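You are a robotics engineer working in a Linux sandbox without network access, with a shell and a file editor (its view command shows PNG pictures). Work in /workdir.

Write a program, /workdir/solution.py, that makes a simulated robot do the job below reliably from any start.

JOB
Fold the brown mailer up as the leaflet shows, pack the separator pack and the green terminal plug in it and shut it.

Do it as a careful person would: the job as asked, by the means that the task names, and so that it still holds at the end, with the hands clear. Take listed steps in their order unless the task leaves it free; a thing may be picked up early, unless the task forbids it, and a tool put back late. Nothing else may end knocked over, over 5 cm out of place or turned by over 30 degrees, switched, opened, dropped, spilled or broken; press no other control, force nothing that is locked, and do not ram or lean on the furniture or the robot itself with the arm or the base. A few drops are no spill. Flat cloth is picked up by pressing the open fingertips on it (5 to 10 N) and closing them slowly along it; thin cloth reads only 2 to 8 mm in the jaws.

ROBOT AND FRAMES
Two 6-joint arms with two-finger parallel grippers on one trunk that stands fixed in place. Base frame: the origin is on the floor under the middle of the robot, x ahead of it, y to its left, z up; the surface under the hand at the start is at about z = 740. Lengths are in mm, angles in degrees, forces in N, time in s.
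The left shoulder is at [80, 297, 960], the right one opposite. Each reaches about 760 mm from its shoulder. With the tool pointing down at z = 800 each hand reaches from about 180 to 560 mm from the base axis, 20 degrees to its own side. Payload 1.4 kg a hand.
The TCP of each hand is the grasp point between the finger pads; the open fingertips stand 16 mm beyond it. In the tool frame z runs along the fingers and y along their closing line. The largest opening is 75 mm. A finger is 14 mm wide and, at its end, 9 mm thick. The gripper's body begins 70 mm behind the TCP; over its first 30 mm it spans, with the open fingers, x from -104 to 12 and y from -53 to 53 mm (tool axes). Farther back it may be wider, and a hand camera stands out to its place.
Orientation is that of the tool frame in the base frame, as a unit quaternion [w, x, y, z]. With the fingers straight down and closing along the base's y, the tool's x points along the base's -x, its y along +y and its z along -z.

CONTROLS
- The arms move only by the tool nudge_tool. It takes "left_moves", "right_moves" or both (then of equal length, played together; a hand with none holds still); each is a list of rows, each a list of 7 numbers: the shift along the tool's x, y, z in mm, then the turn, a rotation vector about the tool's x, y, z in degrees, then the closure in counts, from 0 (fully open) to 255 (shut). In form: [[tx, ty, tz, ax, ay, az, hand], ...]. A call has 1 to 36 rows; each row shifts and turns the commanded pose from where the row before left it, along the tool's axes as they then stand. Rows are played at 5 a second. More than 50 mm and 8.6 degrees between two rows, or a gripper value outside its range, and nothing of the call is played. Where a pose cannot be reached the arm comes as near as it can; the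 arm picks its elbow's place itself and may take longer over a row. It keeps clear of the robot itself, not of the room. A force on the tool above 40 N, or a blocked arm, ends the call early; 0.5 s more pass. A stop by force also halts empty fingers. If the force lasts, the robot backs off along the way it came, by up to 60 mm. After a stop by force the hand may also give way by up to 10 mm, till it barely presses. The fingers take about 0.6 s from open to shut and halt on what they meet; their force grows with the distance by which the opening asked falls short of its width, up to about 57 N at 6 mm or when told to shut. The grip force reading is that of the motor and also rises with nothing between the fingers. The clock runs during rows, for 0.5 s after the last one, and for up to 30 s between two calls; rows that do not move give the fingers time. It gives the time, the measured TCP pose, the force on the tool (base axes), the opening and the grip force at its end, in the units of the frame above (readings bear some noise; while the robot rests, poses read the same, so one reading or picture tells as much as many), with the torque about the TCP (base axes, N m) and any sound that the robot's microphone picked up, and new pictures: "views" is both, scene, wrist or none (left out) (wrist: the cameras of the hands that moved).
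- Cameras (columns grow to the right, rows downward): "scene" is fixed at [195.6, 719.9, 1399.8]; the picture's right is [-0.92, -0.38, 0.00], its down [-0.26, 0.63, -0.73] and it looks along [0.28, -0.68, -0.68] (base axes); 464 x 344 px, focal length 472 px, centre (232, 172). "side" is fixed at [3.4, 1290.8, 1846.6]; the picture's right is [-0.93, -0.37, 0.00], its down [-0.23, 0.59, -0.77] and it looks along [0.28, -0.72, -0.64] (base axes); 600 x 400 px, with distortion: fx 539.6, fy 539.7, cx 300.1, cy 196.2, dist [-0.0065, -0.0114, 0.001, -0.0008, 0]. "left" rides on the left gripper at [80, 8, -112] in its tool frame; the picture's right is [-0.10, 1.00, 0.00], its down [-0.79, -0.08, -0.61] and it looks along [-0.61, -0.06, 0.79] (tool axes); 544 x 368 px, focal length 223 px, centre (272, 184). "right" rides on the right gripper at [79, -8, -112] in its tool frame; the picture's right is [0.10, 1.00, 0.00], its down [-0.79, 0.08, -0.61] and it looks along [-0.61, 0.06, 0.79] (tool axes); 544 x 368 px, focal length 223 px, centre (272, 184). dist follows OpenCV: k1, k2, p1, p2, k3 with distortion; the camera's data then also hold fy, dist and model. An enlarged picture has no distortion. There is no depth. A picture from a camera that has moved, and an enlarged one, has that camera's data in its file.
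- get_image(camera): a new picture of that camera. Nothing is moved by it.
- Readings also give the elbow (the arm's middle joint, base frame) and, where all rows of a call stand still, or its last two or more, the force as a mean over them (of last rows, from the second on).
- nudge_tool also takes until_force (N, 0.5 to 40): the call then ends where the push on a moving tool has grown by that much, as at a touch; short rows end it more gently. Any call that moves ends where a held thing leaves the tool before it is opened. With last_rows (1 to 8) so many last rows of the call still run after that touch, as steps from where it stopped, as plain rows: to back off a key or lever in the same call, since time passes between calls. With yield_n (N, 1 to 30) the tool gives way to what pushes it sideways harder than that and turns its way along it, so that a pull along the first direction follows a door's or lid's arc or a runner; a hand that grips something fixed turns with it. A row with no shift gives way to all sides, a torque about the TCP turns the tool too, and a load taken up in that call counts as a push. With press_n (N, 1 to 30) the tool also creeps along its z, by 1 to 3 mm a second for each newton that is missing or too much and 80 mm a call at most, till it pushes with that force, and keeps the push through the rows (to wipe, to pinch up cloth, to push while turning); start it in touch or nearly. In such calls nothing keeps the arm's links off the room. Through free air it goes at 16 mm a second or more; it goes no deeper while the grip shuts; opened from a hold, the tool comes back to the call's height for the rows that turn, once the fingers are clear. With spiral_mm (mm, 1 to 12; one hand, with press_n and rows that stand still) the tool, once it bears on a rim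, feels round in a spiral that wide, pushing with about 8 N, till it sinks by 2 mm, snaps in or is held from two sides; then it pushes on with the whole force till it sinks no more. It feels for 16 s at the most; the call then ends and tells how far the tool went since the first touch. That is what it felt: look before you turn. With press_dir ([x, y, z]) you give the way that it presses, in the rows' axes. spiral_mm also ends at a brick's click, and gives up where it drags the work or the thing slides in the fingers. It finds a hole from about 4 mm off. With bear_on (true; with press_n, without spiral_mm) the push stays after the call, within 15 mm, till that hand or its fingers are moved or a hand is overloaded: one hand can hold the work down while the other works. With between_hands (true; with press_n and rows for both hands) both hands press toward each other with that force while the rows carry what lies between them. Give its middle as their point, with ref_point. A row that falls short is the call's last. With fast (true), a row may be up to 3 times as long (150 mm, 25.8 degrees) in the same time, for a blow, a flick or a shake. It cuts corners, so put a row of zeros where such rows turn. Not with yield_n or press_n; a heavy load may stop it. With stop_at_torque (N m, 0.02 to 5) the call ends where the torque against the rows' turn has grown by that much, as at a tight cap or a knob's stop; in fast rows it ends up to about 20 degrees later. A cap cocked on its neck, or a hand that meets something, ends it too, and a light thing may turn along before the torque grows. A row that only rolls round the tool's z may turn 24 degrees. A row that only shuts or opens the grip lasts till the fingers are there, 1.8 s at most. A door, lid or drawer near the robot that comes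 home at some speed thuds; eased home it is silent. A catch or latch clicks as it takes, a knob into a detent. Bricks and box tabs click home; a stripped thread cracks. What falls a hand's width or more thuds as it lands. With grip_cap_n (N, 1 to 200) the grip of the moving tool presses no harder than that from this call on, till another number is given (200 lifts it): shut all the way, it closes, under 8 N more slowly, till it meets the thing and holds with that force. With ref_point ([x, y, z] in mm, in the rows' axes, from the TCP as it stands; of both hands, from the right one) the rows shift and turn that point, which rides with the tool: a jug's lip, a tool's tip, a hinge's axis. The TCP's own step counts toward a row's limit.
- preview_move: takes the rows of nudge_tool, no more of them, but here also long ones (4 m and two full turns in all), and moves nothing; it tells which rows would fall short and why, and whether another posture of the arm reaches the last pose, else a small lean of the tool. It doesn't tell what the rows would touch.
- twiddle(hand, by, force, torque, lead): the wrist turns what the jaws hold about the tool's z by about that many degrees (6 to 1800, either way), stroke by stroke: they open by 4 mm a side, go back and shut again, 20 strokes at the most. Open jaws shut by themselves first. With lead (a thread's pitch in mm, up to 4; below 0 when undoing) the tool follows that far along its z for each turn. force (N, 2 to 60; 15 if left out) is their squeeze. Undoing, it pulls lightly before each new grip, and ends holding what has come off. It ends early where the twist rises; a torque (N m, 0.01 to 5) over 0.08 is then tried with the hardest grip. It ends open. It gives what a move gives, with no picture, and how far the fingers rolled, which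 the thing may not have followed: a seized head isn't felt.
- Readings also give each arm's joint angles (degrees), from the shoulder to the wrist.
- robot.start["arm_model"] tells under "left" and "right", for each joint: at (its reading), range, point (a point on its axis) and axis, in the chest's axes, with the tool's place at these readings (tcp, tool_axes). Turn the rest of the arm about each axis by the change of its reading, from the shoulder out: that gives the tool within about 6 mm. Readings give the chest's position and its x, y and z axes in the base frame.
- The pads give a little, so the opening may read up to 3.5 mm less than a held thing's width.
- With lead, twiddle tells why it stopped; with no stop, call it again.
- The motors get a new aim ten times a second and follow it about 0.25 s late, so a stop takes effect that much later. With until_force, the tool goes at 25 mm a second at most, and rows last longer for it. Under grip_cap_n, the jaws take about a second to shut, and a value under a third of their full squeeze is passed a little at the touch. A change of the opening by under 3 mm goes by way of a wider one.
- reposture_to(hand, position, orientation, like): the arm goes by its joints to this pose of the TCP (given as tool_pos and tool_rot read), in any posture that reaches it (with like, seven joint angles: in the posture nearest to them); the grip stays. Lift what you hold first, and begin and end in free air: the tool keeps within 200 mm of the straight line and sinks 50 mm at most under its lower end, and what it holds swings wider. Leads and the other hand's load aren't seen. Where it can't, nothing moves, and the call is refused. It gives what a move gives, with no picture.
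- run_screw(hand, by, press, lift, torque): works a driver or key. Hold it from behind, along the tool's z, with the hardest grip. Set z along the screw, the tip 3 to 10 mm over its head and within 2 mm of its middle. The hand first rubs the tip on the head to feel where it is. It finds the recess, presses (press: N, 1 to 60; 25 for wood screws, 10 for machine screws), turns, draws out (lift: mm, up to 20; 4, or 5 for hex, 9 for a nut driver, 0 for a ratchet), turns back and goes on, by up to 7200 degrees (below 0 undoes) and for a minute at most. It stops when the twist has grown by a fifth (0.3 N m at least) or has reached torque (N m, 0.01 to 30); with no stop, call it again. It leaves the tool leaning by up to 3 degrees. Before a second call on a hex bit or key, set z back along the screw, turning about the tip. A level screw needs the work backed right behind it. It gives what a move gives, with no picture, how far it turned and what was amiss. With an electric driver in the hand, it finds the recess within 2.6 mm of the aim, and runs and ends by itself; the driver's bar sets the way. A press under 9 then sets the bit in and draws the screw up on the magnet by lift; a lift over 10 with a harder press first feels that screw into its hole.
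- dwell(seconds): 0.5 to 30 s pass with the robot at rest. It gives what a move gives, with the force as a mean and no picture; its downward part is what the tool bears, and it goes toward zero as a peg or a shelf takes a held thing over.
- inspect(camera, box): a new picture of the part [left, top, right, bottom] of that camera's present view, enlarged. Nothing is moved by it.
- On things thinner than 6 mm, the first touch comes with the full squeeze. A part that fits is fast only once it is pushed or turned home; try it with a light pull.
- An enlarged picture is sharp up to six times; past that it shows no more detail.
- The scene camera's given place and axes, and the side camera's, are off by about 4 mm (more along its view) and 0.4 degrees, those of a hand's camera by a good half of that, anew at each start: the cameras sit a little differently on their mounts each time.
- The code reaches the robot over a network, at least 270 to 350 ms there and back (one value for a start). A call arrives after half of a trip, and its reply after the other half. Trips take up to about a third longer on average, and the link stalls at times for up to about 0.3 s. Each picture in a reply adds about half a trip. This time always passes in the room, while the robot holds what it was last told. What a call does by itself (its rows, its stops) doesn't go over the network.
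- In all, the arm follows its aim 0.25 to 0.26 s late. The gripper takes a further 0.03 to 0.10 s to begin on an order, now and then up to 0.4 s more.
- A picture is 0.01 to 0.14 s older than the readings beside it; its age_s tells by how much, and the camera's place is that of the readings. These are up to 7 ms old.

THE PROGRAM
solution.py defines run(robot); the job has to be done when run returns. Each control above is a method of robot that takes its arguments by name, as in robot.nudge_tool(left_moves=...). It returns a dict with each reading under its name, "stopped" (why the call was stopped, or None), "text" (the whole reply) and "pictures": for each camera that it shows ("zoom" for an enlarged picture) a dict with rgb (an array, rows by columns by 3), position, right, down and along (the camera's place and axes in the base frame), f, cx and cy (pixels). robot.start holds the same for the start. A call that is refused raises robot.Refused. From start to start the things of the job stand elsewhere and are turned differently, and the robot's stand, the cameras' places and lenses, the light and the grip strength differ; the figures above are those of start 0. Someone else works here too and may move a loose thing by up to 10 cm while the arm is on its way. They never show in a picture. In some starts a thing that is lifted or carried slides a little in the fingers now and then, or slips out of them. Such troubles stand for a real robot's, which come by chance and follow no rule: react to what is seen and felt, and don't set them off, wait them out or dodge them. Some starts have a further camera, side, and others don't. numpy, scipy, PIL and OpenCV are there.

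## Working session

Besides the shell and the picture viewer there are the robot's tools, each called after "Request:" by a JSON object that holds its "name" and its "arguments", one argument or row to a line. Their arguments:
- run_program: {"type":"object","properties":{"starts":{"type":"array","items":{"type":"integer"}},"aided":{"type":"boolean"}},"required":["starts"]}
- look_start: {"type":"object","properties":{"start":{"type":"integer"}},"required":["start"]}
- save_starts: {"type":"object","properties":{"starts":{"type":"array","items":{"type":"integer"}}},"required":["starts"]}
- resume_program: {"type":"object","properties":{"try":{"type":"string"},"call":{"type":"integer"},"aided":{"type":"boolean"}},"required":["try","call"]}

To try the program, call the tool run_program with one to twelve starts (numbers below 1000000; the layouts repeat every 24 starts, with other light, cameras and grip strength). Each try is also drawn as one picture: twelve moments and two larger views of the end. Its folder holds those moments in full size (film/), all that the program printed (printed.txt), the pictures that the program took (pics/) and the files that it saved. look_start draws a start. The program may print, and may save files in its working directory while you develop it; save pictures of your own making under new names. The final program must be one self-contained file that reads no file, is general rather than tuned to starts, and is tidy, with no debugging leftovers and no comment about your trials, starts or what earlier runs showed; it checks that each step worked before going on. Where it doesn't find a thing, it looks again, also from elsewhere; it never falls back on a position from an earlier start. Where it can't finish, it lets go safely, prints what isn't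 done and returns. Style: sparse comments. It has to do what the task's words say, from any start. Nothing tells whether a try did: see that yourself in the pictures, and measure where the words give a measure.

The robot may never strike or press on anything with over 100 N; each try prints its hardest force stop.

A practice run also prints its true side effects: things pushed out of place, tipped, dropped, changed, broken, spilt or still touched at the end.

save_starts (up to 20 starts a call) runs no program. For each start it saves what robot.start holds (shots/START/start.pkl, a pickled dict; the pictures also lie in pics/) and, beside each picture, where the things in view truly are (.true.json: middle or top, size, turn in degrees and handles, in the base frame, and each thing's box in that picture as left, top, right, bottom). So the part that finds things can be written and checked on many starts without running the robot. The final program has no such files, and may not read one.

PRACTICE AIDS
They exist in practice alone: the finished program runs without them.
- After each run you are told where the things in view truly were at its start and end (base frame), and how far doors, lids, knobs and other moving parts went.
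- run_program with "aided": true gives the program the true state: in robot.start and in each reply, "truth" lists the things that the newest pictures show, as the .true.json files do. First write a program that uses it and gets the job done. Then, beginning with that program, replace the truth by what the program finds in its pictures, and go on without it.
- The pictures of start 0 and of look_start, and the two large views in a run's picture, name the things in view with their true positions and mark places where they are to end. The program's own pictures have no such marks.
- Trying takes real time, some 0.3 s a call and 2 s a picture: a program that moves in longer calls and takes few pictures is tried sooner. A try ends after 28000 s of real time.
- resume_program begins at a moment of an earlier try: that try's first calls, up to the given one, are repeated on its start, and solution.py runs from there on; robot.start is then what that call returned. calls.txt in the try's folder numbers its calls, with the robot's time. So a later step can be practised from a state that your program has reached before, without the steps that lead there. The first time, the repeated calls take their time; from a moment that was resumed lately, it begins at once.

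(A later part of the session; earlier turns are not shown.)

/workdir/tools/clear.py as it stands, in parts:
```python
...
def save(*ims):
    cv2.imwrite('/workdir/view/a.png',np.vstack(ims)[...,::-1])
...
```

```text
truly, parts that move: brown mailer left front ear turns from 90 (shut) to 0 (open) degrees: -0 at the start, -10.8 to 166.5 on the way, 89.5 at the end; brown mailer left inner wall turns from 90 (shut) to 0 (open) degrees: 0 at the start, -0.5 to 130.9 on the way, 92.8 at the end; brown mailer left wall top turns from 90 (shut) to 0 (open) degrees: 0 at the start, 0 to 88.4 on the way, 86.5 at the end; brown mailer left outer wall turns from 90 (shut) to 0 (open) degrees: -0 at the start, -0.4 to 90.5 on the way, 89.6 at the end; brown mailer front wall turns from 90 (shut) to 0 (open) degrees: 0 at the start, 0 to 146.3 on the way, 91.3 at the end; brown mailer right inner wall turns from 90 (shut) to 0 (open) degrees: 0 at the start, -0.1 to 130.7 on the way, 96.1 at the end; brown mailer left back ear turns from 90 (shut) to 0 (open) degrees: 0 at the start, 0 to 172 on the way, 89.5 at the end; brown mailer right wall top turns from 90 (shut) to 0 (open) degrees: 0 at the start, 0 to 87.3 on the way, 83.2 at the end
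The mailer is folded, packed and shut.

start 87: the program ran to its end; ended at 1158 s after 791 calls; force stops 0; side effects: none; picture: runs/090_start87/film.png
truly, at the start (base frame, mm): brown mailer middle [376.0, 51.0, 741.0], turned -115.0 degrees; separator pack middle [512.0, 228.0, 751.0], turned -118.0 degrees; brown mailer inside top [379.0, 50.0, 742.0], turned -115.0 degrees; green terminal plug middle [455.0, -203.0, 749.0], turned 51.0 degrees; brown mailer left front ear middle [347.0, 183.0, 741.0], turned to -0.0 degrees (shut 90.0, open 0.0); brown mailer right inner wall middle [298.0, -111.0, 741.0], turned to -0.0 degrees (shut 90.0, open 0.0); brown mailer left inner wall middle [453.0, 214.0, 741.0], turned to -0.0 degrees (shut 90.0, open 0.0); brown mailer left wall top middle [439.0, 185.0, 741.0], turned to -0.0 degrees (shut 90.0, open 0.0); brown mailer right wall top middle [312.0, -83.0, 741.0], turned to -0.0 degrees (shut 90.0, open 0.0); brown mailer left outer wall middle [425.0, 156.0, 741.0], turned to -0.0 degrees (shut 90.0, open 0.0)
truly, at the end (base frame, mm): brown mailer middle [494.0, -81.0, 741.0], turned -32.0 degrees; separator pack middle [477.0, -64.0, 751.0], turned -123.0 degrees; brown mailer inside top [496.0, -77.0, 742.0], turned -32.0 degrees; green terminal plug middle [518.0, -97.0, 751.0], turned 60.0 degrees; brown mailer left wall top middle [423.0, -36.0, 801.0], turned to 87.2 degrees (shut 90.0, open 0.0); brown mailer left lid wing middle [431.0, -40.0, 779.0], turned to 96.7 degrees (shut 90.0, open 0.0); brown mailer left outer wall middle [421.0, -35.0, 771.0], turned to 89.6 degrees (shut 90.0, open 0.0); brown mailer left inner wall middle [426.0, -38.0, 772.0], turned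 to 92.1 degrees (shut 90.0, open 0.0); brown mailer left back ear middle [439.0, -11.0, 770.0], turned to 89.5 degrees (shut 90.0, open 0.0); brown mailer tuck flap middle [468.0, -124.0, 774.0], turned to 88.8 degrees (shut 90.0, open 0.0); brown mailer front wall middle [466.0, -126.0, 771.0], turned to 91.3 degrees (shut 90.0, open 0.0); brown mailer left front ear middle [408.0, -62.0, 769.0], turned to 89.5 degrees (shut 90.0, open 0.0); brown mailer right front ear middle [550.0, -150.0, 769.0], turned to 89.5 degrees (shut 90.0, open 0.0); brown mailer lid middle [495.0, -79.0, 801.0], turned to 90.8 degrees (shut 90.0, open 0.0); brown mailer right wall top middle [565.0, -125.0, 801.0], turned to 85.0 degrees (shut 90.0, open 0.0); brown mailer right lid wing middle [558.0, -120.0, 779.0], turned to 96.4 degrees (shut 90.0, open 0.0)
truly, parts that move: brown mailer left front ear turns from 90 (shut) to 0 (open) degrees: -0 at the start, -10 to 163.7 on the way, 89.5 at the end; brown mailer right inner wall turns from 90 (shut) to 0 (open) degrees: -0 at the start, -0 to 130.7 on the way, 94.3 at the end; brown mailer left inner wall turns from 90 (shut) to 0 (open) degrees: -0 at the start, -0.5 to 130.3 on the way, 92.1 at the end; brown mailer left wall top turns from 90 (shut) to 0 (open) degrees: -0 at the start, -0 to 89.1 on the way, 87.2 at the end; brown mailer right wall top turns from 90 (shut) to 0 (open) degrees: -0 at the start, -0 to 89.1 on the way, 85 at the end; brown mailer left outer wall turns from 90 (shut) to 0 (open) degrees: -0 at the start, -0.6 to 90.5 on the way, 89.6 at the end; brown mailer right back ear turns from 90 (shut) to 0 (open) degrees: 0 at the start, 0 to 172 on the way, 89.5 at the end; brown mailer right outer wall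 turns from 90 (shut) to 0 (open) degrees: -0 at the start, -0.2 to 90.4 on the way, 89.6 at the end
The mailer is folded, packed and shut.

start 88: the program ran to its end; ended at 1314 s after 895 calls; force stops 0; side effects: none; picture: runs/090_start88/film.png
truly, at the start (base frame, mm): brown mailer middle [391.0, -41.0, 741.0], turned -38.0 degrees; separator pack middle [679.0, 243.0, 749.0], turned -7.0 degrees; brown mailer inside top [393.0, -38.0, 742.0], turned -38.0 degrees; green terminal plug middle [613.0, -309.0, 749.0], turned 112.0 degrees; brown mailer left lid wing middle [416.0, 152.0, 741.0], turned to 0.0 degrees (shut 90.0, open 0.0); brown mailer right front ear middle [424.0, -171.0, 741.0], turned to -0.0 degrees (shut 90.0, open 0.0)
truly, at the end (base frame, mm): brown mailer middle [457.0, -102.0, 741.0], turned -38.0 degrees; separator pack middle [440.0, -89.0, 751.0], turned 51.0 degrees; brown mailer inside top [460.0, -99.0, 742.0], turned -38.0 degrees; green terminal plug middle [482.0, -117.0, 751.0], turned -126.0 degrees; brown mailer left wall top middle [391.0, -51.0, 801.0], turned to 86.7 degrees (shut 90.0, open 0.0); brown mailer left lid wing middle [399.0, -56.0, 779.0], turned to 97.3 degrees (shut 90.0, open 0.0); brown mailer left outer wall middle [389.0, -49.0, 771.0], turned to 89.6 degrees (shut 90.0, open 0.0); brown mailer left inner wall middle [393.0, -53.0, 772.0], turned to 92.6 degrees (shut 90.0, open 0.0); brown mailer left back ear middle [410.0, -27.0, 770.0], turned to 89.5 degrees (shut 90.0, open 0.0); brown mailer left front ear middle [373.0, -74.0, 769.0], turned to 89.5 degrees (shut 90.0, open 0.0); brown mailer tuck flap middle [426.0, -142.0, 774.0], turned to 88.7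 degrees (shut 90.0, open 0.0); brown mailer front wall middle [425.0, -144.0, 771.0], turned to 91.3 degrees (shut 90.0, open 0.0); brown mailer right front ear middle [506.0, -176.0, 769.0], turned to 89.5 degrees (shut 90.0, open 0.0); brown mailer lid middle [459.0, -100.0, 801.0], turned to 90.9 degrees (shut 90.0, open 0.0); brown mailer right wall top middle [524.0, -153.0, 801.0], turned to 85.2 degrees (shut 90.0, open 0.0); brown mailer right lid wing middle [518.0, -147.0, 779.0], turned to 94.9 degrees (shut 90.0, open 0.0)
truly, parts that move: brown mailer left lid wing turns from 90 (shut) to 0 (open) degrees: 0 at the start, -0.6 to 164.1 on the way, 97.3 at the end; brown mailer right front ear turns from 90 (shut) to 0 (open) degrees: -0 at the start, -11.4 to 152 on the way, 89.5 at the end; brown mailer left back ear turns from 90 (shut) to 0 (open) degrees: 0 at the start, 0 to 172 on the way, 89.5 at the end; brown mailer front wall turns from 90 (shut) to 0 (open) degrees: 0 at the start, 0 to 146.6 on the way, 91.3 at the end; brown mailer left wall top turns from 90 (shut) to 0 (open) degrees: -0 at the start, -0 to 88.6 on the way, 86.7 at the end; brown mailer left inner wall turns from 90 (shut) to 0 (open) degrees: -0 at the start, -0.3 to 128.6 on the way, 92.6 at the end; brown mailer left outer wall turns from 90 (shut) to 0 (open) degrees: -0 at the start, -0.4 to 90.4 on the way, 89.6 at the end; brown mailer back wall turns from 90 (shut) to 0 (open) degrees: -0 at the start, -0.7 to 90.9 on the way, 89.1 at the end
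The mailer is folded, packed and shut.

start 89: the program ran to its end; ended at 1226 s after 798 calls; force stops 0; side effects: none; picture: runs/090_start89/film.png
truly, at the start (base frame, mm): brown mailer middle [427.0, 86.0, 741.0], turned -104.0 degrees; separator pack middle [342.0, 308.0, 749.0], turned -118.0 degrees; brown mailer inside top [431.0, 85.0, 742.0], turned -104.0 degrees; green terminal plug middle [618.0, -188.0, 749.0], turned -70.0 degrees; brown mailer left front ear middle [374.0, 209.0, 741.0], turned to -0.0 degrees (shut 90.0, open 0.0); brown mailer left inner wall middle [471.0, 260.0, 741.0], turned to 0.0 degrees (shut 90.0, open 0.0); brown mailer right inner wall middle [383.0, -89.0, 741.0], turned to 0.0 degrees (shut 90.0, open 0.0); brown mailer left wall top middle [463.0, 229.0, 741.0], turned to 0.0 degrees (shut 90.0, open 0.0); brown mailer left outer wall middle [455.0, 198.0, 741.0], turned to -0.0 degrees (shut 90.0, open 0.0); brown mailer right wall top middle [390.0, -58.0, 741.0], turned to 0.0 degrees (shut 90.0, open 0.0)
truly, at the end (base frame, mm): brown mailer middle [486.0, -81.0, 741.0], turned -32.0 degrees; separator pack middle [460.0, -64.0, 751.0], turned -125.0 degrees; brown mailer inside top [489.0, -78.0, 742.0], turned -32.0 degrees; green terminal plug middle [505.0, -101.0, 751.0], turned 60.0 degrees; brown mailer left wall top middle [415.0, -37.0, 801.0], turned to 86.4 degrees (shut 90.0, open 0.0); brown mailer left lid wing middle [422.0, -40.0, 778.0], turned to 93.4 degrees (shut 90.0, open 0.0); brown mailer left outer wall middle [413.0, -36.0, 771.0], turned to 89.6 degrees (shut 90.0, open 0.0); brown mailer left inner wall middle [418.0, -39.0, 772.0], turned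 to 92.9 degrees (shut 90.0, open 0.0); brown mailer left back ear middle [432.0, -11.0, 770.0], turned to 89.5 degrees (shut 90.0, open 0.0); brown mailer tuck flap middle [460.0, -125.0, 773.0], turned to 88.4 degrees (shut 90.0, open 0.0); brown mailer front wall middle [459.0, -126.0, 771.0], turned to 91.3 degrees (shut 90.0, open 0.0); brown mailer left front ear middle [400.0, -62.0, 769.0], turned to 89.5 degrees (shut 90.0, open 0.0); brown mailer right front ear middle [542.0, -151.0, 769.0], turned to 89.5 degrees (shut 90.0, open 0.0); brown mailer lid middle [488.0, -80.0, 801.0], turned to 91.2 degrees (shut 90.0, open 0.0); brown mailer right wall top middle [558.0, -126.0, 801.0], turned to 86.0 degrees (shut 90.0, open 0.0); brown mailer right lid wing middle [551.0, -120.0, 778.0], turned to 95.6 degrees (shut 90.0, open 0.0)
truly, parts that move: brown mailer left front ear turns from 90 (shut) to 0 (open) degrees: -0 at the start, -10.1 to 169.4 on the way, 89.5 at the end; brown mailer left inner wall turns from 90 (shut) to 0 (open) degrees: 0 at the start, -0.5 to 130 on the way, 92.9 at the end; brown mailer right inner wall turns from 90 (shut) to 0 (open) degrees: 0 at the start, -0.1 to 130.1 on the way, 93.3 at the end; brown mailer left wall top turns from 90 (shut) to 0 (open) degrees: 0 at the start, 0 to 88.3 on the way, 86.4 at the end; brown mailer left outer wall turns from 90 (shut) to 0 (open) degrees: -0 at the start, -0.6 to 90.4 on the way, 89.6 at the end; brown mailer right wall top turns from 90 (shut) to 0 (open) degrees: 0 at the start, 0 to 89 on the way, 86 at the end; brown mailer right outer wall turns from 90 (shut) to 0 (open) degrees: -0 at the start, -0.4 to 90.4 on the way, 89.6 at the end; brown mailer right front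 ear turns from 90 (shut) to 0 (open) degrees: -0 at the start, -10.1 to 162.4 on the way, 89.5 at the end
The mailer is folded, packed and shut.

start 90: the program ran to its end; ended at 1236 s after 820 calls; force stops 0; side effects: none; picture: runs/090_start90/film.png
truly, at the start (base frame, mm): brown mailer middle [347.0, 98.0, 741.0], turned -65.0 degrees; separator pack middle [449.0, 315.0, 750.0], turned -180.0 degrees; brown mailer inside top [351.0, 99.0, 742.0], turned -65.0 degrees; green terminal plug middle [551.0, -166.0, 749.0], turned 94.0 degrees; brown mailer left back ear middle [375.0, 229.0, 741.0], turned to 0.0 degrees (shut 90.0, open 0.0); brown mailer left lid wing middle [455.0, 260.0, 741.0], turned to -0.0 degrees (shut 90.0, open 0.0); brown mailer left outer wall middle [298.0, 202.0, 741.0], turned to 0.0 degrees (shut 90.0, open 0.0); brown mailer left wall top middle [284.0, 231.0, 741.0], turned to 0.0 degrees (shut 90.0, open 0.0); brown mailer left inner wall middle [270.0, 260.0, 741.0], turned to 0.0 degrees (shut 90.0, open 0.0); brown mailer back wall middle [423.0, 134.0, 741.0], turned to -0.0 degrees (shut 90.0, open 0.0); brown mailer lid middle [497.0, 169.0, 741.0], turned to -0.0 degrees (shut 90.0, open 0.0); brown mailer left front ear middle [228.0, 159.0, 741.0], turned to -0.0 degrees (shut 90.0, open 0.0); brown mailer tuck flap middle [569.0, 203.0, 741.0], turned to 0.0 degrees (shut 90.0, open 0.0); brown mailer front wall middle [272.0, 62.0, 741.0], turned to -0.0 degrees (shut 90.0, open 0.0); brown mailer right back ear middle [467.0, 36.0, 741.0], turned to 0.0 degrees (shut 90.0, open 0.0); brown mailer right lid wing middle [541.0, 79.0, 741.0], turned to 0.0 degrees (shut 90.0, open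 0.0)
truly, at the end (base frame, mm): brown mailer middle [470.0, -81.0, 741.0], turned -37.0 degrees; separator pack middle [453.0, -67.0, 751.0], turned -130.0 degrees; brown mailer inside top [472.0, -78.0, 742.0], turned -37.0 degrees; green terminal plug middle [494.0, -101.0, 751.0], turned 54.0 degrees; brown mailer left wall top middle [403.0, -31.0, 801.0], turned to 86.1 degrees (shut 90.0, open 0.0); brown mailer left lid wing middle [410.0, -35.0, 779.0], turned to 96.4 degrees (shut 90.0, open 0.0); brown mailer left outer wall middle [401.0, -29.0, 771.0], turned to 89.6 degrees (shut 90.0, open 0.0); brown mailer left inner wall middle [405.0, -32.0, 772.0], turned to 93.2 degrees (shut 90.0, open 0.0); brown mailer left back ear middle [421.0, -7.0, 770.0], turned to 89.5 degrees (shut 90.0, open 0.0); brown mailer left front ear middle [385.0, -54.0, 769.0], turned to 89.5 degrees (shut 90.0, open 0.0); brown mailer tuck flap middle [439.0, -122.0, 774.0], turned to 88.5 degrees (shut 90.0, open 0.0); brown mailer front wall middle [437.0, -123.0, 771.0], turned to 91.3 degrees (shut 90.0, open 0.0); brown mailer lid middle [471.0, -80.0, 801.0], turned to 91.1 degrees (shut 90.0, open 0.0); brown mailer right front ear middle [518.0, -155.0, 769.0], turned to 89.5 degrees (shut 90.0, open 0.0); brown mailer right wall top middle [536.0, -132.0, 801.0], turned to 84.3 degrees (shut 90.0, open 0.0); brown mailer right lid wing middle [530.0, -127.0, 778.0], turned to 94.1 degrees (shut 90.0, open 0.0)
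truly, parts that move: brown mailer left back ear turns from 90 (shut) to 0 (open) degrees: 0 at the start, 0 to 172 on the way, 89.5 at the end; brown mailer left lid wing turns from 90 (shut) to 0 (open) degrees: -0 at the start, -0.4 to 162 on the way, 96.4 at the end; brown mailer left outer wall turns from 90 (shut) to 0 (open) degrees: 0 at the start, -0.2 to 90.5 on the way, 89.6 at the end; brown mailer left wall top turns from 90 (shut) to 0 (open) degrees: 0 at the start, 0 to 88 on the way, 86.1 at the end; brown mailer left inner wall turns from 90 (shut) to 0 (open) degrees: 0 at the start, -0.1 to 129.6 on the way, 93.2 at the end; brown mailer back wall turns from 90 (shut) to 0 (open) degrees: -0 at the start, -0.6 to 90 on the way, 89.1 at the end; brown mailer lid turns from 90 (shut) to 0 (open) degrees: -0 at the start, -2.5 to 95.8 on the way, 91.1 at the end; brown mailer left front ear turns from 90 (shut) to 0 (open) degrees: -0 at the start, -10.9 to 169 on the way, 89.5 at the end
The mailer is folded, packed and shut.

start 91: the program ran to its end; ended at 1144 s after 767 calls; force stops 0; side effects: none; picture: runs/090_start91/film.png
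truly, at the start (base frame, mm): brown mailer middle [278.0, -4.0, 741.0], turned -104.0 degrees; separator pack middle [525.0, 358.0, 749.0], turned -48.0 degrees; brown mailer inside top [282.0, -5.0, 742.0], turned -104.0 degrees; green terminal plug middle [596.0, -185.0, 749.0], turned -51.0 degrees; brown mailer right inner wall middle [235.0, -179.0, 741.0], turned to 0.0 degrees (shut 90.0, open 0.0); brown mailer left inner wall middle [321.0, 171.0, 741.0], turned to 0.0 degrees (shut 90.0, open 0.0); brown mailer right wall top middle [243.0, -148.0, 741.0], turned to 0.0 degrees (shut 90.0, open 0.0); brown mailer left wall top middle [313.0, 140.0, 741.0], turned to 0.0 degrees (shut 90.0, open 0.0); brown mailer right back ear middle [332.0, -127.0, 741.0], turned to 0.0 degrees (shut 90.0, open 0.0); brown mailer left front ear middle [224.0, 119.0, 741.0], turned to -0.0 degrees (shut 90.0, open 0.0); brown mailer right outer wall middle [250.0, -117.0, 741.0], turned to -0.0 degrees (shut 90.0, open 0.0); brown mailer right lid wing middle [417.0, -141.0, 741.0], turned to 0.0 degrees (shut 90.0, open 0.0); brown mailer left outer wall middle [306.0, 109.0, 741.0], turned to -0.0 degrees (shut 90.0, open 0.0)
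truly, at the end (base frame, mm): brown mailer middle [478.0, -95.0, 741.0], turned -38.0 degrees; separator pack middle [459.0, -82.0, 751.0], turned 52.0 degrees; green terminal plug middle [502.0, -113.0, 751.0], turned 53.0 degrees; brown mailer left wall top middle [412.0, -44.0, 801.0], turned to 86.2 degrees (shut 90.0, open 0.0); brown mailer left lid wing middle [419.0, -48.0, 778.0], turned to 94.1 degrees (shut 90.0, open 0.0); brown mailer left outer wall middle [410.0, -42.0, 771.0], turned to 89.6 degrees (shut 90.0, open 0.0); brown mailer left inner wall middle [414.0, -45.0, 772.0], turned to 93.1 degrees (shut 90.0, open 0.0); brown mailer left back ear middle [431.0, -20.0, 770.0], turned to 89.5 degrees (shut 90.0, open 0.0); brown mailer left front ear middle [394.0, -67.0, 769.0], turned to 89.5 degrees (shut 90.0, open 0.0); brown mailer tuck flap middle [447.0, -135.0, 774.0], turned to 88.6 degrees (shut 90.0, open 0.0); brown mailer front wall middle [446.0, -137.0, 771.0], turned to 91.3 degrees (shut 90.0, open 0.0); brown mailer right front ear middle [526.0, -169.0, 769.0], turned to 89.5 degrees (shut 90.0, open 0.0); brown mailer lid middle [480.0, -93.0, 801.0], turned to 91.0 degrees (shut 90.0, open 0.0); brown mailer right wall top middle [544.0, -146.0, 801.0], turned to 85.7 degrees (shut 90.0, open 0.0); brown mailer right lid wing middle [537.0, -139.0, 779.0], turned to 99.2 degrees (shut 90.0, open 0.0); brown mailer right inner wall middle [542.0, -144.0, 772.0], turned to 93.6 degrees (shut 90.0, open 0.0)
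truly, parts that move: brown mailer right inner wall turns from 90 (shut) to 0 (open) degrees: 0 at the start, -0.1 to 135.4 on the way, 93.6 at the end; brown mailer left inner wall turns from 90 (shut) to 0 (open) degrees: 0 at the start, -0.6 to 131 on the way, 93.1 at the end; brown mailer right wall top turns from 90 (shut) to 0 (open) degrees: 0 at the start, -7.5 to 88.5 on the way, 85.7 at the end; brown mailer left wall top turns from 90 (shut) to 0 (open) degrees: 0 at the start, 0 to 88.1 on the way, 86.2 at the end; brown mailer right back ear turns from 90 (shut) to 0 (open) degrees: 0 at the start, 0 to 172 on the way, 89.5 at the end; brown mailer left front ear turns from 90 (shut) to 0 (open) degrees: -0 at the start, -11.1 to 167.9 on the way, 89.5 at the end; brown mailer right outer wall turns from 90 (shut) to 0 (open) degrees: -0 at the start, -0.2 to 90.4 on the way, 89.6 at the end; brown mailer right lid wing turns from 90 (shut) to 0 (open) degrees: 0 at the start, 0 to 166.4 on the way, 99.2 at the end
The mailer is folded, packed and shut.

start 92: the program ran to its end; ended at 1247 s after 821 calls; force stops 0; side effects: none; picture: runs/090_start92/film.png
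truly, at the start (base frame, mm): brown mailer middle [335.0, 25.0, 741.0], turned -115.0 degrees; separator pack middle [410.0, 242.0, 750.0], turned 92.0 degrees; brown mailer inside top [339.0, 24.0, 742.0], turned -115.0 degrees; green terminal plug middle [443.0, -221.0, 749.0], turned 31.0 degrees; brown mailer left front ear middle [306.0, 157.0, 741.0], turned to -0.0 degrees (shut 90.0, open 0.0); brown mailer left outer wall middle [384.0, 131.0, 741.0], turned to -0.0 degrees (shut 90.0, open 0.0); brown mailer left wall top middle [397.0, 160.0, 741.0], turned to -0.0 degrees (shut 90.0, open 0.0); brown mailer front wall middle [260.0, 60.0, 741.0], turned to 0.0 degrees (shut 90.0, open 0.0); brown mailer left inner wall middle [411.0, 189.0, 741.0], turned to -0.0 degrees (shut 90.0, open 0.0); brown mailer left back ear middle [454.0, 88.0, 741.0], turned to 0.0 degrees (shut 90.0, open 0.0); brown mailer back wall middle [411.0, -10.0, 741.0], turned to -0.0 degrees (shut 90.0, open 0.0); brown mailer right front ear middle [216.0, -38.0, 741.0], turned to -0.0 degrees (shut 90.0, open 0.0); brown mailer right outer wall middle [287.0, -80.0, 741.0], turned to -0.0 degrees (shut 90.0, open 0.0); brown mailer left lid wing middle [529.0, 46.0, 741.0], turned to 0.0 degrees (shut 90.0, open 0.0); brown mailer right wall top middle [274.0, -109.0, 741.0], turned to 0.0 degrees (shut 90.0, open 0.0); brown mailer right back ear middle [365.0, -106.0, 741.0], turned to 0.0 degrees (shut 90.0, open 0.0)
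truly, at the end (base frame, mm): brown mailer middle [472.0, -103.0, 741.0], turned -36.0 degrees; separator pack middle [453.0, -91.0, 751.0], turned -127.0 degrees; brown mailer inside top [475.0, -100.0, 742.0], turned -36.0 degrees; green terminal plug middle [493.0, -122.0, 751.0], turned 56.0 degrees; brown mailer left wall top middle [405.0, -54.0, 801.0], turned to 86.1 degrees (shut 90.0, open 0.0); brown mailer left lid wing middle [412.0, -58.0, 779.0], turned to 94.3 degrees (shut 90.0, open 0.0); brown mailer left outer wall middle [403.0, -53.0, 771.0], turned to 89.6 degrees (shut 90.0, open 0.0); brown mailer left inner wall middle [407.0, -56.0, 772.0], turned to 93.2 degrees (shut 90.0, open 0.0); brown mailer left back ear middle [423.0, -30.0, 770.0], turned to 89.5 degrees (shut 90.0, open 0.0); brown mailer tuck flap middle [443.0, -144.0, 774.0], turned to 88.7 degrees (shut 90.0, open 0.0); brown mailer left front ear middle [388.0, -78.0, 769.0], turned to 89.5 degrees (shut 90.0, open 0.0); brown mailer front wall middle [441.0, -146.0, 771.0], turned to 91.3 degrees (shut 90.0, open 0.0); brown mailer lid middle [474.0, -102.0, 801.0], turned to 90.9 degrees (shut 90.0, open 0.0); brown mailer right wall top middle [540.0, -153.0, 801.0], turned to 85.4 degrees (shut 90.0, open 0.0); brown mailer right lid wing middle [533.0, -146.0, 779.0], turned to 97.7 degrees (shut 90.0, open 0.0); brown mailer right inner wall middle [538.0, -151.0, 772.0], turned to 93.9 degrees (shut 90.0, open 0.0)
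truly, parts that move: brown mailer left front ear turns from 90 (shut) to 0 (open) degrees: -0 at the start, -10.2 to 169.5 on the way, 89.5 at the end; brown mailer left outer wall turns from 90 (shut) to 0 (open) degrees: -0 at the start, -0.6 to 90.4 on the way, 89.6 at the end; brown mailer left wall top turns from 90 (shut) to 0 (open) degrees: -0 at the start, -0 to 88.1 on the way, 86.1 at the end; brown mailer front wall turns from 90 (shut) to 0 (open) degrees: 0 at the start, 0 to 146 on the way, 91.3 at the end; brown mailer left inner wall turns from 90 (shut) to 0 (open) degrees: -0 at the start, -0.7 to 131.3 on the way, 93.2 at the end; brown mailer left back ear turns from 90 (shut) to 0 (open) degrees: 0 at the start, 0 to 172 on the way, 89.5 at the end; brown mailer back wall turns from 90 (shut) to 0 (open) degrees: -0 at the start, -0.3 to 90.2 on the way, 89.1 at the end; brown mailer right front ear turns from 90 (shut) to 0 (open) degrees: -0 at the start, -10.2 to 159.8 on the way, 89.5 at the end
The mailer is folded, packed and shut.

start 93: the program ran to its end; ended at 990 s after 648 calls; force stops 0; side effects: none; picture: runs/090_start93/film.png
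truly, at the start (base frame, mm): brown mailer middle [473.0, -40.0, 741.0], turned -157.0 degrees; separator pack middle [456.0, 230.0, 749.0], turned 46.0 degrees; brown mailer inside top [475.0, -44.0, 742.0], turned -157.0 degrees; green terminal plug middle [451.0, -345.0, 749.0], turned -5.0 degrees; brown mailer right back ear middle [406.0, -157.0, 741.0], turned to 0.0 degrees (shut 90.0, open 0.0); brown mailer right inner wall middle [307.0, -109.0, 741.0], turned to 0.0 degrees (shut 90.0, open 0.0); brown mailer right lid wing middle [445.0, -233.0, 741.0], turned to 0.0 degrees (shut 90.0, open 0.0); brown mailer right wall top middle [336.0, -97.0, 741.0], turned to 0.0 degrees (shut 90.0, open 0.0); brown mailer right outer wall middle [366.0, -84.0, 741.0], turned to -0.0 degrees (shut 90.0, open 0.0); brown mailer back wall middle [505.0, -117.0, 741.0], turned to -0.0 degrees (shut 90.0, open 0.0); brown mailer lid middle [537.0, -193.0, 741.0], turned to -0.0 degrees (shut 90.0, open 0.0); brown mailer right front ear middle [343.0, -5.0, 741.0], turned to -0.0 degrees (shut 90.0, open 0.0); brown mailer tuck flap middle [567.0, -266.0, 741.0], turned to -0.0 degrees (shut 90.0, open 0.0); brown mailer front wall middle [441.0, 37.0, 741.0], turned to 0.0 degrees (shut 90.0, open 0.0); brown mailer left lid wing middle [629.0, -156.0, 741.0], turned to 0.0 degrees (shut 90.0, open 0.0); brown mailer left back ear middle [603.0, -75.0, 741.0], turned to 0.0 degrees (shut 90.0, open 0.0)
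truly, at the end (base frame, mm): brown mailer middle [382.0, 0.0, 741.0], turned -85.0 degrees; separator pack middle [369.0, 403.0, 749.0], turned 3.0 degrees; brown mailer inside top [386.0, 1.0, 742.0], turned -85.0 degrees; green terminal plug middle [391.0, -409.0, 749.0], turned 2.0 degrees; brown mailer right front ear middle [357.0, -95.0, 770.0], turned to 66.4 degrees (shut 90.0, open 0.0); brown mailer front wall middle [328.0, -4.0, 771.0], turned to 87.8 degrees (shut 90.0, open 0.0); brown mailer right back ear middle [448.0, -76.0, 777.0], turned to 95.6 degrees (shut 90.0, open 0.0); brown mailer right inner wall middle [396.0, -166.0, 766.0], turned to 56.2 degrees (shut 90.0, open 0.0); brown mailer right outer wall middle [392.0, -115.0, 741.0], turned to 0.0 degrees (shut 90.0, open 0.0); brown mailer back wall middle [458.0, 7.0, 761.0], turned to 41.4 degrees (shut 90.0, open 0.0); brown mailer right wall top middle [394.0, -147.0, 741.0], turned to 0.4 degrees (shut 90.0, open 0.0); brown mailer right lid wing middle [528.0, -88.0, 816.0], turned to 0.1 degrees (shut 90.0, open 0.0); brown mailer lid middle [519.0, 12.0, 815.0], turned to 0.2 degrees (shut 90.0, open 0.0); brown mailer left front ear middle [338.0, 95.0, 770.0], turned to 50.8 degrees (shut 90.0, open 0.0); brown mailer left back ear middle [434.0, 89.0, 777.0], turned to 87.3 degrees (shut 90.0, open 0.0); brown mailer tuck flap middle [578.0, 16.0, 868.0], turned to 0.0 degrees (shut 90.0, open 0.0)
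truly, parts that move: brown mailer right back ear turns from 90 (shut) to 0 (open) degrees: 0 at the start, 0 to 172 on the way, 95.6 at the end; brown mailer right inner wall turns from 90 (shut) to 0 (open) degrees: 0 at the start, -0.1 to 104.6 on the way, 56.2 at the end; brown mailer right lid wing turns from 90 (shut) to 0 (open) degrees: 0 at the start, 0 to 0.2 on the way, 0.1 at the end; brown mailer right wall top turns from 90 (shut) to 0 (open) degrees: 0 at the start, -1.2 to 12 on the way, 0.4 at the end; brown mailer right outer wall turns from 90 (shut) to 0 (open) degrees: -0 at the start, -0.4 to 4.9 on the way, 0 at the end; brown mailer back wall turns from 90 (shut) to 0 (open) degrees: -0 at the start, -0.6 to 90.3 on the way, 41.4 at the end; brown mailer lid turns from 90 (shut) to 0 (open) degrees: -0 at the start, -1.8 to 0.5 on the way, 0.2 at the end; brown mailer right front ear turns from 90 (shut) to 0 (open) degrees: -0 at the start, -11 to 148.7 on the way, 66.4 at the end
Stopped because the left front ear did not stay turned in. Not done: roll and lock the sides; pack the separator pack and the plug; fold the wings; fold the tuck; shut the lid

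start 94: the program ran to its end; ended at 1198 s after 810 calls; force stops 0; side effects: none; picture: runs/090_start94/film.png
truly, at the start (base frame, mm): brown mailer middle [365.0, -53.0, 741.0], turned -98.0 degrees; separator pack middle [488.0, 231.0, 749.0], turned 111.0 degrees; brown mailer inside top [369.0, -54.0, 742.0], turned -98.0 degrees; green terminal plug middle [605.0, -225.0, 749.0], turned -74.0 degrees; brown mailer right inner wall middle [340.0, -231.0, 741.0], turned to 0.0 degrees (shut 90.0, open 0.0); brown mailer right wall top middle [345.0, -200.0, 741.0], turned to 0.0 degrees (shut 90.0, open 0.0); brown mailer right outer wall middle [349.0, -168.0, 741.0], turned to -0.0 degrees (shut 90.0, open 0.0); brown mailer right back ear middle [431.0, -170.0, 741.0], turned to 0.0 degrees (shut 90.0, open 0.0); brown mailer left inner wall middle [389.0, 125.0, 741.0], turned to 0.0 degrees (shut 90.0, open 0.0); brown mailer right front ear middle [269.0, -148.0, 741.0], turned to -0.0 degrees (shut 90.0, open 0.0)
truly, at the end (base frame, mm): brown mailer middle [484.0, -81.0, 741.0], turned -35.0 degrees; green terminal plug middle [504.0, -100.0, 751.0], turned 57.0 degrees; brown mailer left wall top middle [416.0, -33.0, 801.0], turned to 88.4 degrees (shut 90.0, open 0.0); brown mailer left lid wing middle [423.0, -37.0, 778.0], turned to 93.4 degrees (shut 90.0, open 0.0); brown mailer left outer wall middle [414.0, -32.0, 771.0], turned to 89.6 degrees (shut 90.0, open 0.0); brown mailer left inner wall middle [418.0, -35.0, 772.0], turned to 90.9 degrees (shut 90.0, open 0.0); brown mailer tuck flap middle [455.0, -123.0, 774.0], turned to 88.6 degrees (shut 90.0, open 0.0); brown mailer front wall middle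 [454.0, -124.0, 771.0], turned to 91.3 degrees (shut 90.0, open 0.0); brown mailer left back ear middle [433.0, -8.0, 770.0], turned to 89.5 degrees (shut 90.0, open 0.0); brown mailer left front ear middle [399.0, -57.0, 769.0], turned to 89.5 degrees (shut 90.0, open 0.0); brown mailer right front ear middle [536.0, -153.0, 769.0], turned to 89.5 degrees (shut 90.0, open 0.0); brown mailer lid middle [486.0, -79.0, 801.0], turned to 91.0 degrees (shut 90.0, open 0.0); brown mailer right wall top middle [553.0, -129.0, 801.0], turned to 84.6 degrees (shut 90.0, open 0.0); brown mailer right lid wing middle [546.0, -123.0, 779.0], turned to 97.2 degrees (shut 90.0, open 0.0); brown mailer right inner wall middle [551.0, -127.0, 772.0], turned to 94.7 degrees (shut 90.0, open 0.0); brown mailer right outer wall middle [555.0, -130.0, 771.0], turned to 89.6 degrees (shut 90.0, open 0.0)
truly, parts that move: brown mailer right inner wall turns from 90 (shut) to 0 (open) degrees: 0 at the start, 0 to 132.1 on the way, 94.7 at the end; brown mailer right wall top turns from 90 (shut) to 0 (open) degrees: 0 at the start, 0 to 88 on the way, 84.6 at the end; brown mailer right outer wall turns from 90 (shut) to 0 (open) degrees: -0 at the start, -1.2 to 90.4 on the way, 89.6 at the end; brown mailer right back ear turns from 90 (shut) to 0 (open) degrees: 0 at the start, 0 to 172 on the way, 89.5 at the end; brown mailer left inner wall turns from 90 (shut) to 0 (open) degrees: 0 at the start, -0.5 to 127.8 on the way, 90.9 at the end; brown mailer right front ear turns from 90 (shut) to 0 (open) degrees: -0 at the start, -10.8 to 159.3 on the way, 89.5 at the end; brown mailer left wall top turns from 90 (shut) to 0 (open) degrees: 0 at the start, 0 to 90 on the way, 88.4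 at the end; brown mailer left outer wall turns from 90 (shut) to 0 (open) degrees: -0 at the start, -0.2 to 90.4 on the way, 89.6 at the end
The mailer is folded, packed and shut.

start 107: the program ran to its end; ended at 1178 s after 778 calls; force stops 0; side effects: none; picture: runs/090_start107/film.png
truly, at the start (base frame, mm): brown mailer middle [427.0, -28.0, 741.0], turned -70.0 degrees; separator pack middle [687.0, 191.0, 749.0], turned 114.0 degrees; brown mailer inside top [430.0, -27.0, 742.0], turned -70.0 degrees; green terminal plug middle [574.0, -177.0, 749.0], turned 101.0 degrees; brown mailer left inner wall middle [365.0, 141.0, 741.0], turned to 0.0 degrees (shut 90.0, open 0.0); brown mailer left wall top middle [376.0, 111.0, 741.0], turned to 0.0 degrees (shut 90.0, open 0.0); brown mailer left front ear middle [313.0, 44.0, 741.0], turned to -0.0 degrees (shut 90.0, open 0.0); brown mailer left outer wall middle [387.0, 81.0, 741.0], turned to -0.0 degrees (shut 90.0, open 0.0); brown mailer left back ear middle [467.0, 100.0, 741.0], turned to 0.0 degrees (shut 90.0, open 0.0); brown mailer front wall middle [349.0, -57.0, 741.0], turned to 0.0 degrees (shut 90.0, open 0.0); brown mailer back wall middle [505.0, 0.0, 741.0], turned to -0.0 degrees (shut 90.0, open 0.0); brown mailer left lid wing middle [549.0, 123.0, 741.0], turned to 0.0 degrees (shut 90.0, open 0.0); brown mailer lid middle [583.0, 28.0, 741.0], turned to -0.0 degrees (shut 90.0, open 0.0); brown mailer right front ear middle [386.0, -157.0, 741.0], turned to -0.0 degrees (shut 90.0, open 0.0); brown mailer right outer wall middle [466.0, -137.0, 741.0], turned to -0.0 degrees (shut 90.0, open 0.0); brown mailer right inner wall middle [488.0, -198.0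, 741.0], turned to 0.0 degrees (shut 90.0, open 0.0)
truly, at the end (base frame, mm): brown mailer middle [470.0, -76.0, 741.0], turned -35.0 degrees; separator pack middle [447.0, -61.0, 751.0], turned -126.0 degrees; brown mailer inside top [473.0, -73.0, 742.0], turned -35.0 degrees; green terminal plug middle [488.0, -96.0, 751.0], turned -123.0 degrees; brown mailer left wall top middle [401.0, -29.0, 801.0], turned to 86.1 degrees (shut 90.0, open 0.0); brown mailer left lid wing middle [409.0, -33.0, 779.0], turned to 96.5 degrees (shut 90.0, open 0.0); brown mailer left outer wall middle [400.0, -27.0, 771.0], turned to 89.6 degrees (shut 90.0, open 0.0); brown mailer left inner wall middle [404.0, -30.0, 772.0], turned to 93.2 degrees (shut 90.0, open 0.0); brown mailer left back ear middle [419.0, -4.0, 770.0], turned to 89.5 degrees (shut 90.0, open 0.0); brown mailer left front ear middle [385.0, -53.0, 769.0], turned to 89.5 degrees (shut 90.0, open 0.0); brown mailer tuck flap middle [442.0, -118.0, 774.0], turned to 88.9 degrees (shut 90.0, open 0.0); brown mailer front wall middle [440.0, -120.0, 771.0], turned to 90.9 degrees (shut 90.0, open 0.0); brown mailer right front ear middle [523.0, -148.0, 769.0], turned to 89.5 degrees (shut 90.0, open 0.0); brown mailer lid middle [471.0, -75.0, 801.0], turned to 90.7 degrees (shut 90.0, open 0.0); brown mailer right wall top middle [539.0, -124.0, 801.0], turned to 86.4 degrees (shut 90.0, open 0.0); brown mailer right lid wing middle [532.0, -118.0, 779.0], turned to 98.1 degrees (shut 90.0, open 0.0)
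truly, parts that move: brown mailer left inner wall turns from 90 (shut) to 0 (open) degrees: 0 at the start, 0 to 130.7 on the way, 93.2 at the end; brown mailer left wall top turns from 90 (shut) to 0 (open) degrees: 0 at the start, 0 to 88 on the way, 86.1 at the end; brown mailer left front ear turns from 90 (shut) to 0 (open) degrees: -0 at the start, -11.5 to 169.9 on the way, 89.5 at the end; brown mailer left outer wall turns from 90 (shut) to 0 (open) degrees: -0 at the start, -0.1 to 90.6 on the way, 89.6 at the end; brown mailer left back ear turns from 90 (shut) to 0 (open) degrees: 0 at the start, 0 to 172 on the way, 89.5 at the end; brown mailer front wall turns from 90 (shut) to 0 (open) degrees: 0 at the start, 0 to 146.6 on the way, 90.9 at the end; brown mailer back wall turns from 90 (shut) to 0 (open) degrees: -0 at the start, -0.3 to 90.9 on the way, 89.5 at the end; brown mailer left lid wing turns from 90 (shut) to 0 (open) degrees: 0 at the start, -1.9 to 165.2 on the way, 96.5 at the end
The mailer is folded, packed and shut.
```

View /workdir/runs/090_start93/film.png

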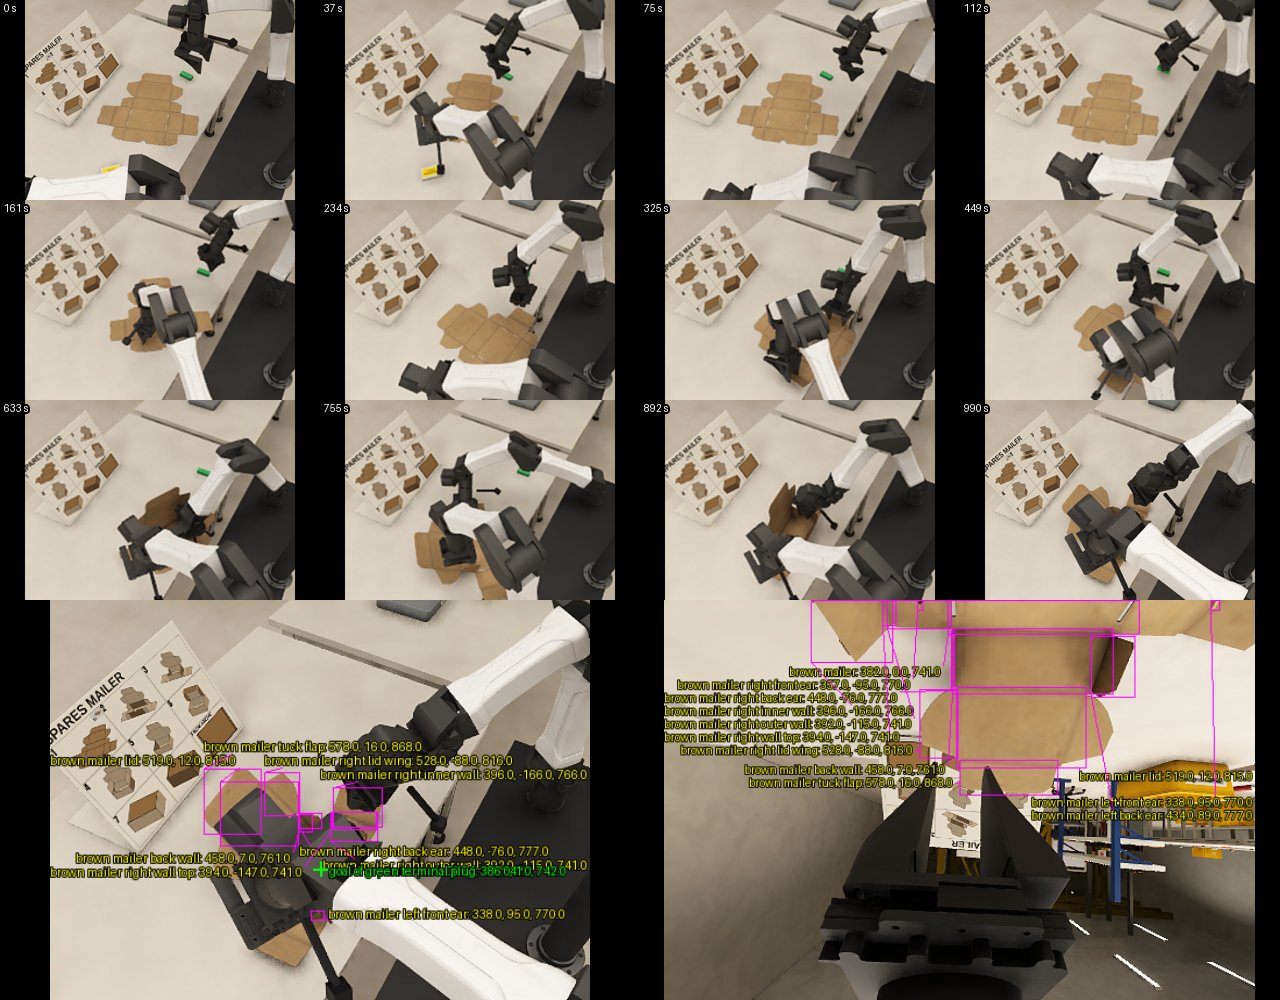

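```bash
cd /workdir && ls runs/090_start93/pics | grep png | tail -32 | tr '\n' ' '; echo; awk '$4!="preview_move"{printf "%s:%s:%s ", $1,$2,substr($4,1,3)}' <(tail -n +440 runs/090_start93/calls.txt); echo; grep -n "^def fit_mailer" -A60 src/c_vision.py
```

```text
257_left.png 272_left.png 286_left.png 301_left.png 304_left.png 319_left.png 334_left.png 348_left.png 355_left.png 360_right.png 375_right.png 390_right.png 405_right.png 419_right.png 434_right.png 437_right.png 452_right.png 466_right.png 484_right.png 502_left.png 510_right.png 549_right.png 557_right.png 566_right.png 575_left.png 579_left.png 596_right.png 635_right.png 650_left.png 660_left.png 673_left.png 691_left.png 
441:553.5:nud 443:556.7:nud 445:559.6:nud 447:562.5:nud 449:566.4:nud 451:568.5:nud 453:574.6:nud 455:579.0:nud 456:579.3:get 458:582.8:nud 460:586.3:nud 462:589.9:nud 463:590.1:get 465:593.4:nud 466:594.4:nud 467:595.4:nud 468:596.5:nud 470:598.4:nud 472:602.2:nud 474:605.1:nud 476:607.3:nud 478:612.1:nud 479:632.9:dwe 481:637.7:nud 483:642.5:nud 485:644.9:nud 487:647.3:nud 489:649.0:nud 491:651.2:nud 493:655.5:nud 495:663.0:nud 497:664.9:nud 499:667.9:nud 500:668.2:get 502:672.1:nud 503:702.9:dwe 504:713.8:dwe 506:718.0:nud 507:718.3:get 509:722.2:nud 511:723.9:nud 513:730.6:nud 515:737.2:nud 516:737.5:get 518:741.9:nud 520:744.4:nud 522:746.7:nud 524:748.6:nud 525:749.0:get 527:754.5:nud 528:754.9:get 530:758.1:nud 531:759.1:nud 532:760.1:nud 534:762.1:nud 536:764.4:nud 538:768.3:nud 540:774.4:nud 542:776.3:nud 544:778.9:nud 545:779.1:get 547:782.8:nud 549:784.9:nud 551:791.4:nud 553:794.7:nud 554:795.7:nud 555:796.7:nud 557:799.3:nud 559:804.9:nud 561:810.9:nud 563:817.2:nud 565:823.5:nud 567:829.7:nud 569:836.1:nud 571:842.3:nud 573:848.5:nud 575:850.9:nud 577:852.6:nud 579:854.3:nud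 581:857.4:nud 582:857.7:get 584:861.1:nud 586:863.1:nud 588:865.2:nud 590:867.4:nud 592:869.7:nud 594:871.7:nud 596:874.6:nud 597:874.9:get 599:878.0:nud 601:879.8:nud 603:886.4:nud 605:892.0:nud 606:892.3:get 608:896.0:nud 610:897.7:nud 612:906.3:nud 614:914.6:nud 616:918.9:nud 618:924.5:nud 619:924.9:get 621:928.6:nud 623:930.4:nud 625:939.2:nud 627:947.6:nud 629:956.0:nud 631:964.4:nud 633:966.3:nud 635:972.0:nud 636:972.3:get 637:975.1:nud 639:977.5:nud 640:979.7:nud 642:982.1:nud 643:983.7:nud 645:986.0:nud 646:987.7:nud 648:990.0:nud 
303:def fit_mailer(views, box, angles, scan, free):
304-    """Fits the mailer to the pictures; bare is the share of it in whose place they show the table."""
305-    box, angles, *_ = track(views, box, angles, unsure=list(scan), reaches=(14, 8, 5))
306-    for name, (low, high) in scan.items():
307-        angles[name] = max(between(low, high, 2.5), key=lambda a: evidence(views, Shape(box, {**angles, name: a}), name))
308-    box, angles, count, share = track(views, box, angles, [*scan, *free])
309-    card, bare = cover(views, Shape(box, angles).faces())
310-    return Fit(count, share, (bare + 1) / (card + bare + 1), box, angles)
```

```bash
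cd /workdir && python3 - <<'E'
from PIL import Image
fs=['566_right','579_left','596_right','635_right','650_left','691_left']
ims=[Image.open(f'runs/090_start93/pics/{f}.png') for f in fs]
w,h=ims[0].size
o=Image.new('RGB',(w*2,h*3))
for i,m in enumerate(ims): o.paste(m,((i%2)*w,(i//2)*h))
o.save('/tmp/m.png')
E
```

```text
(no output)
```

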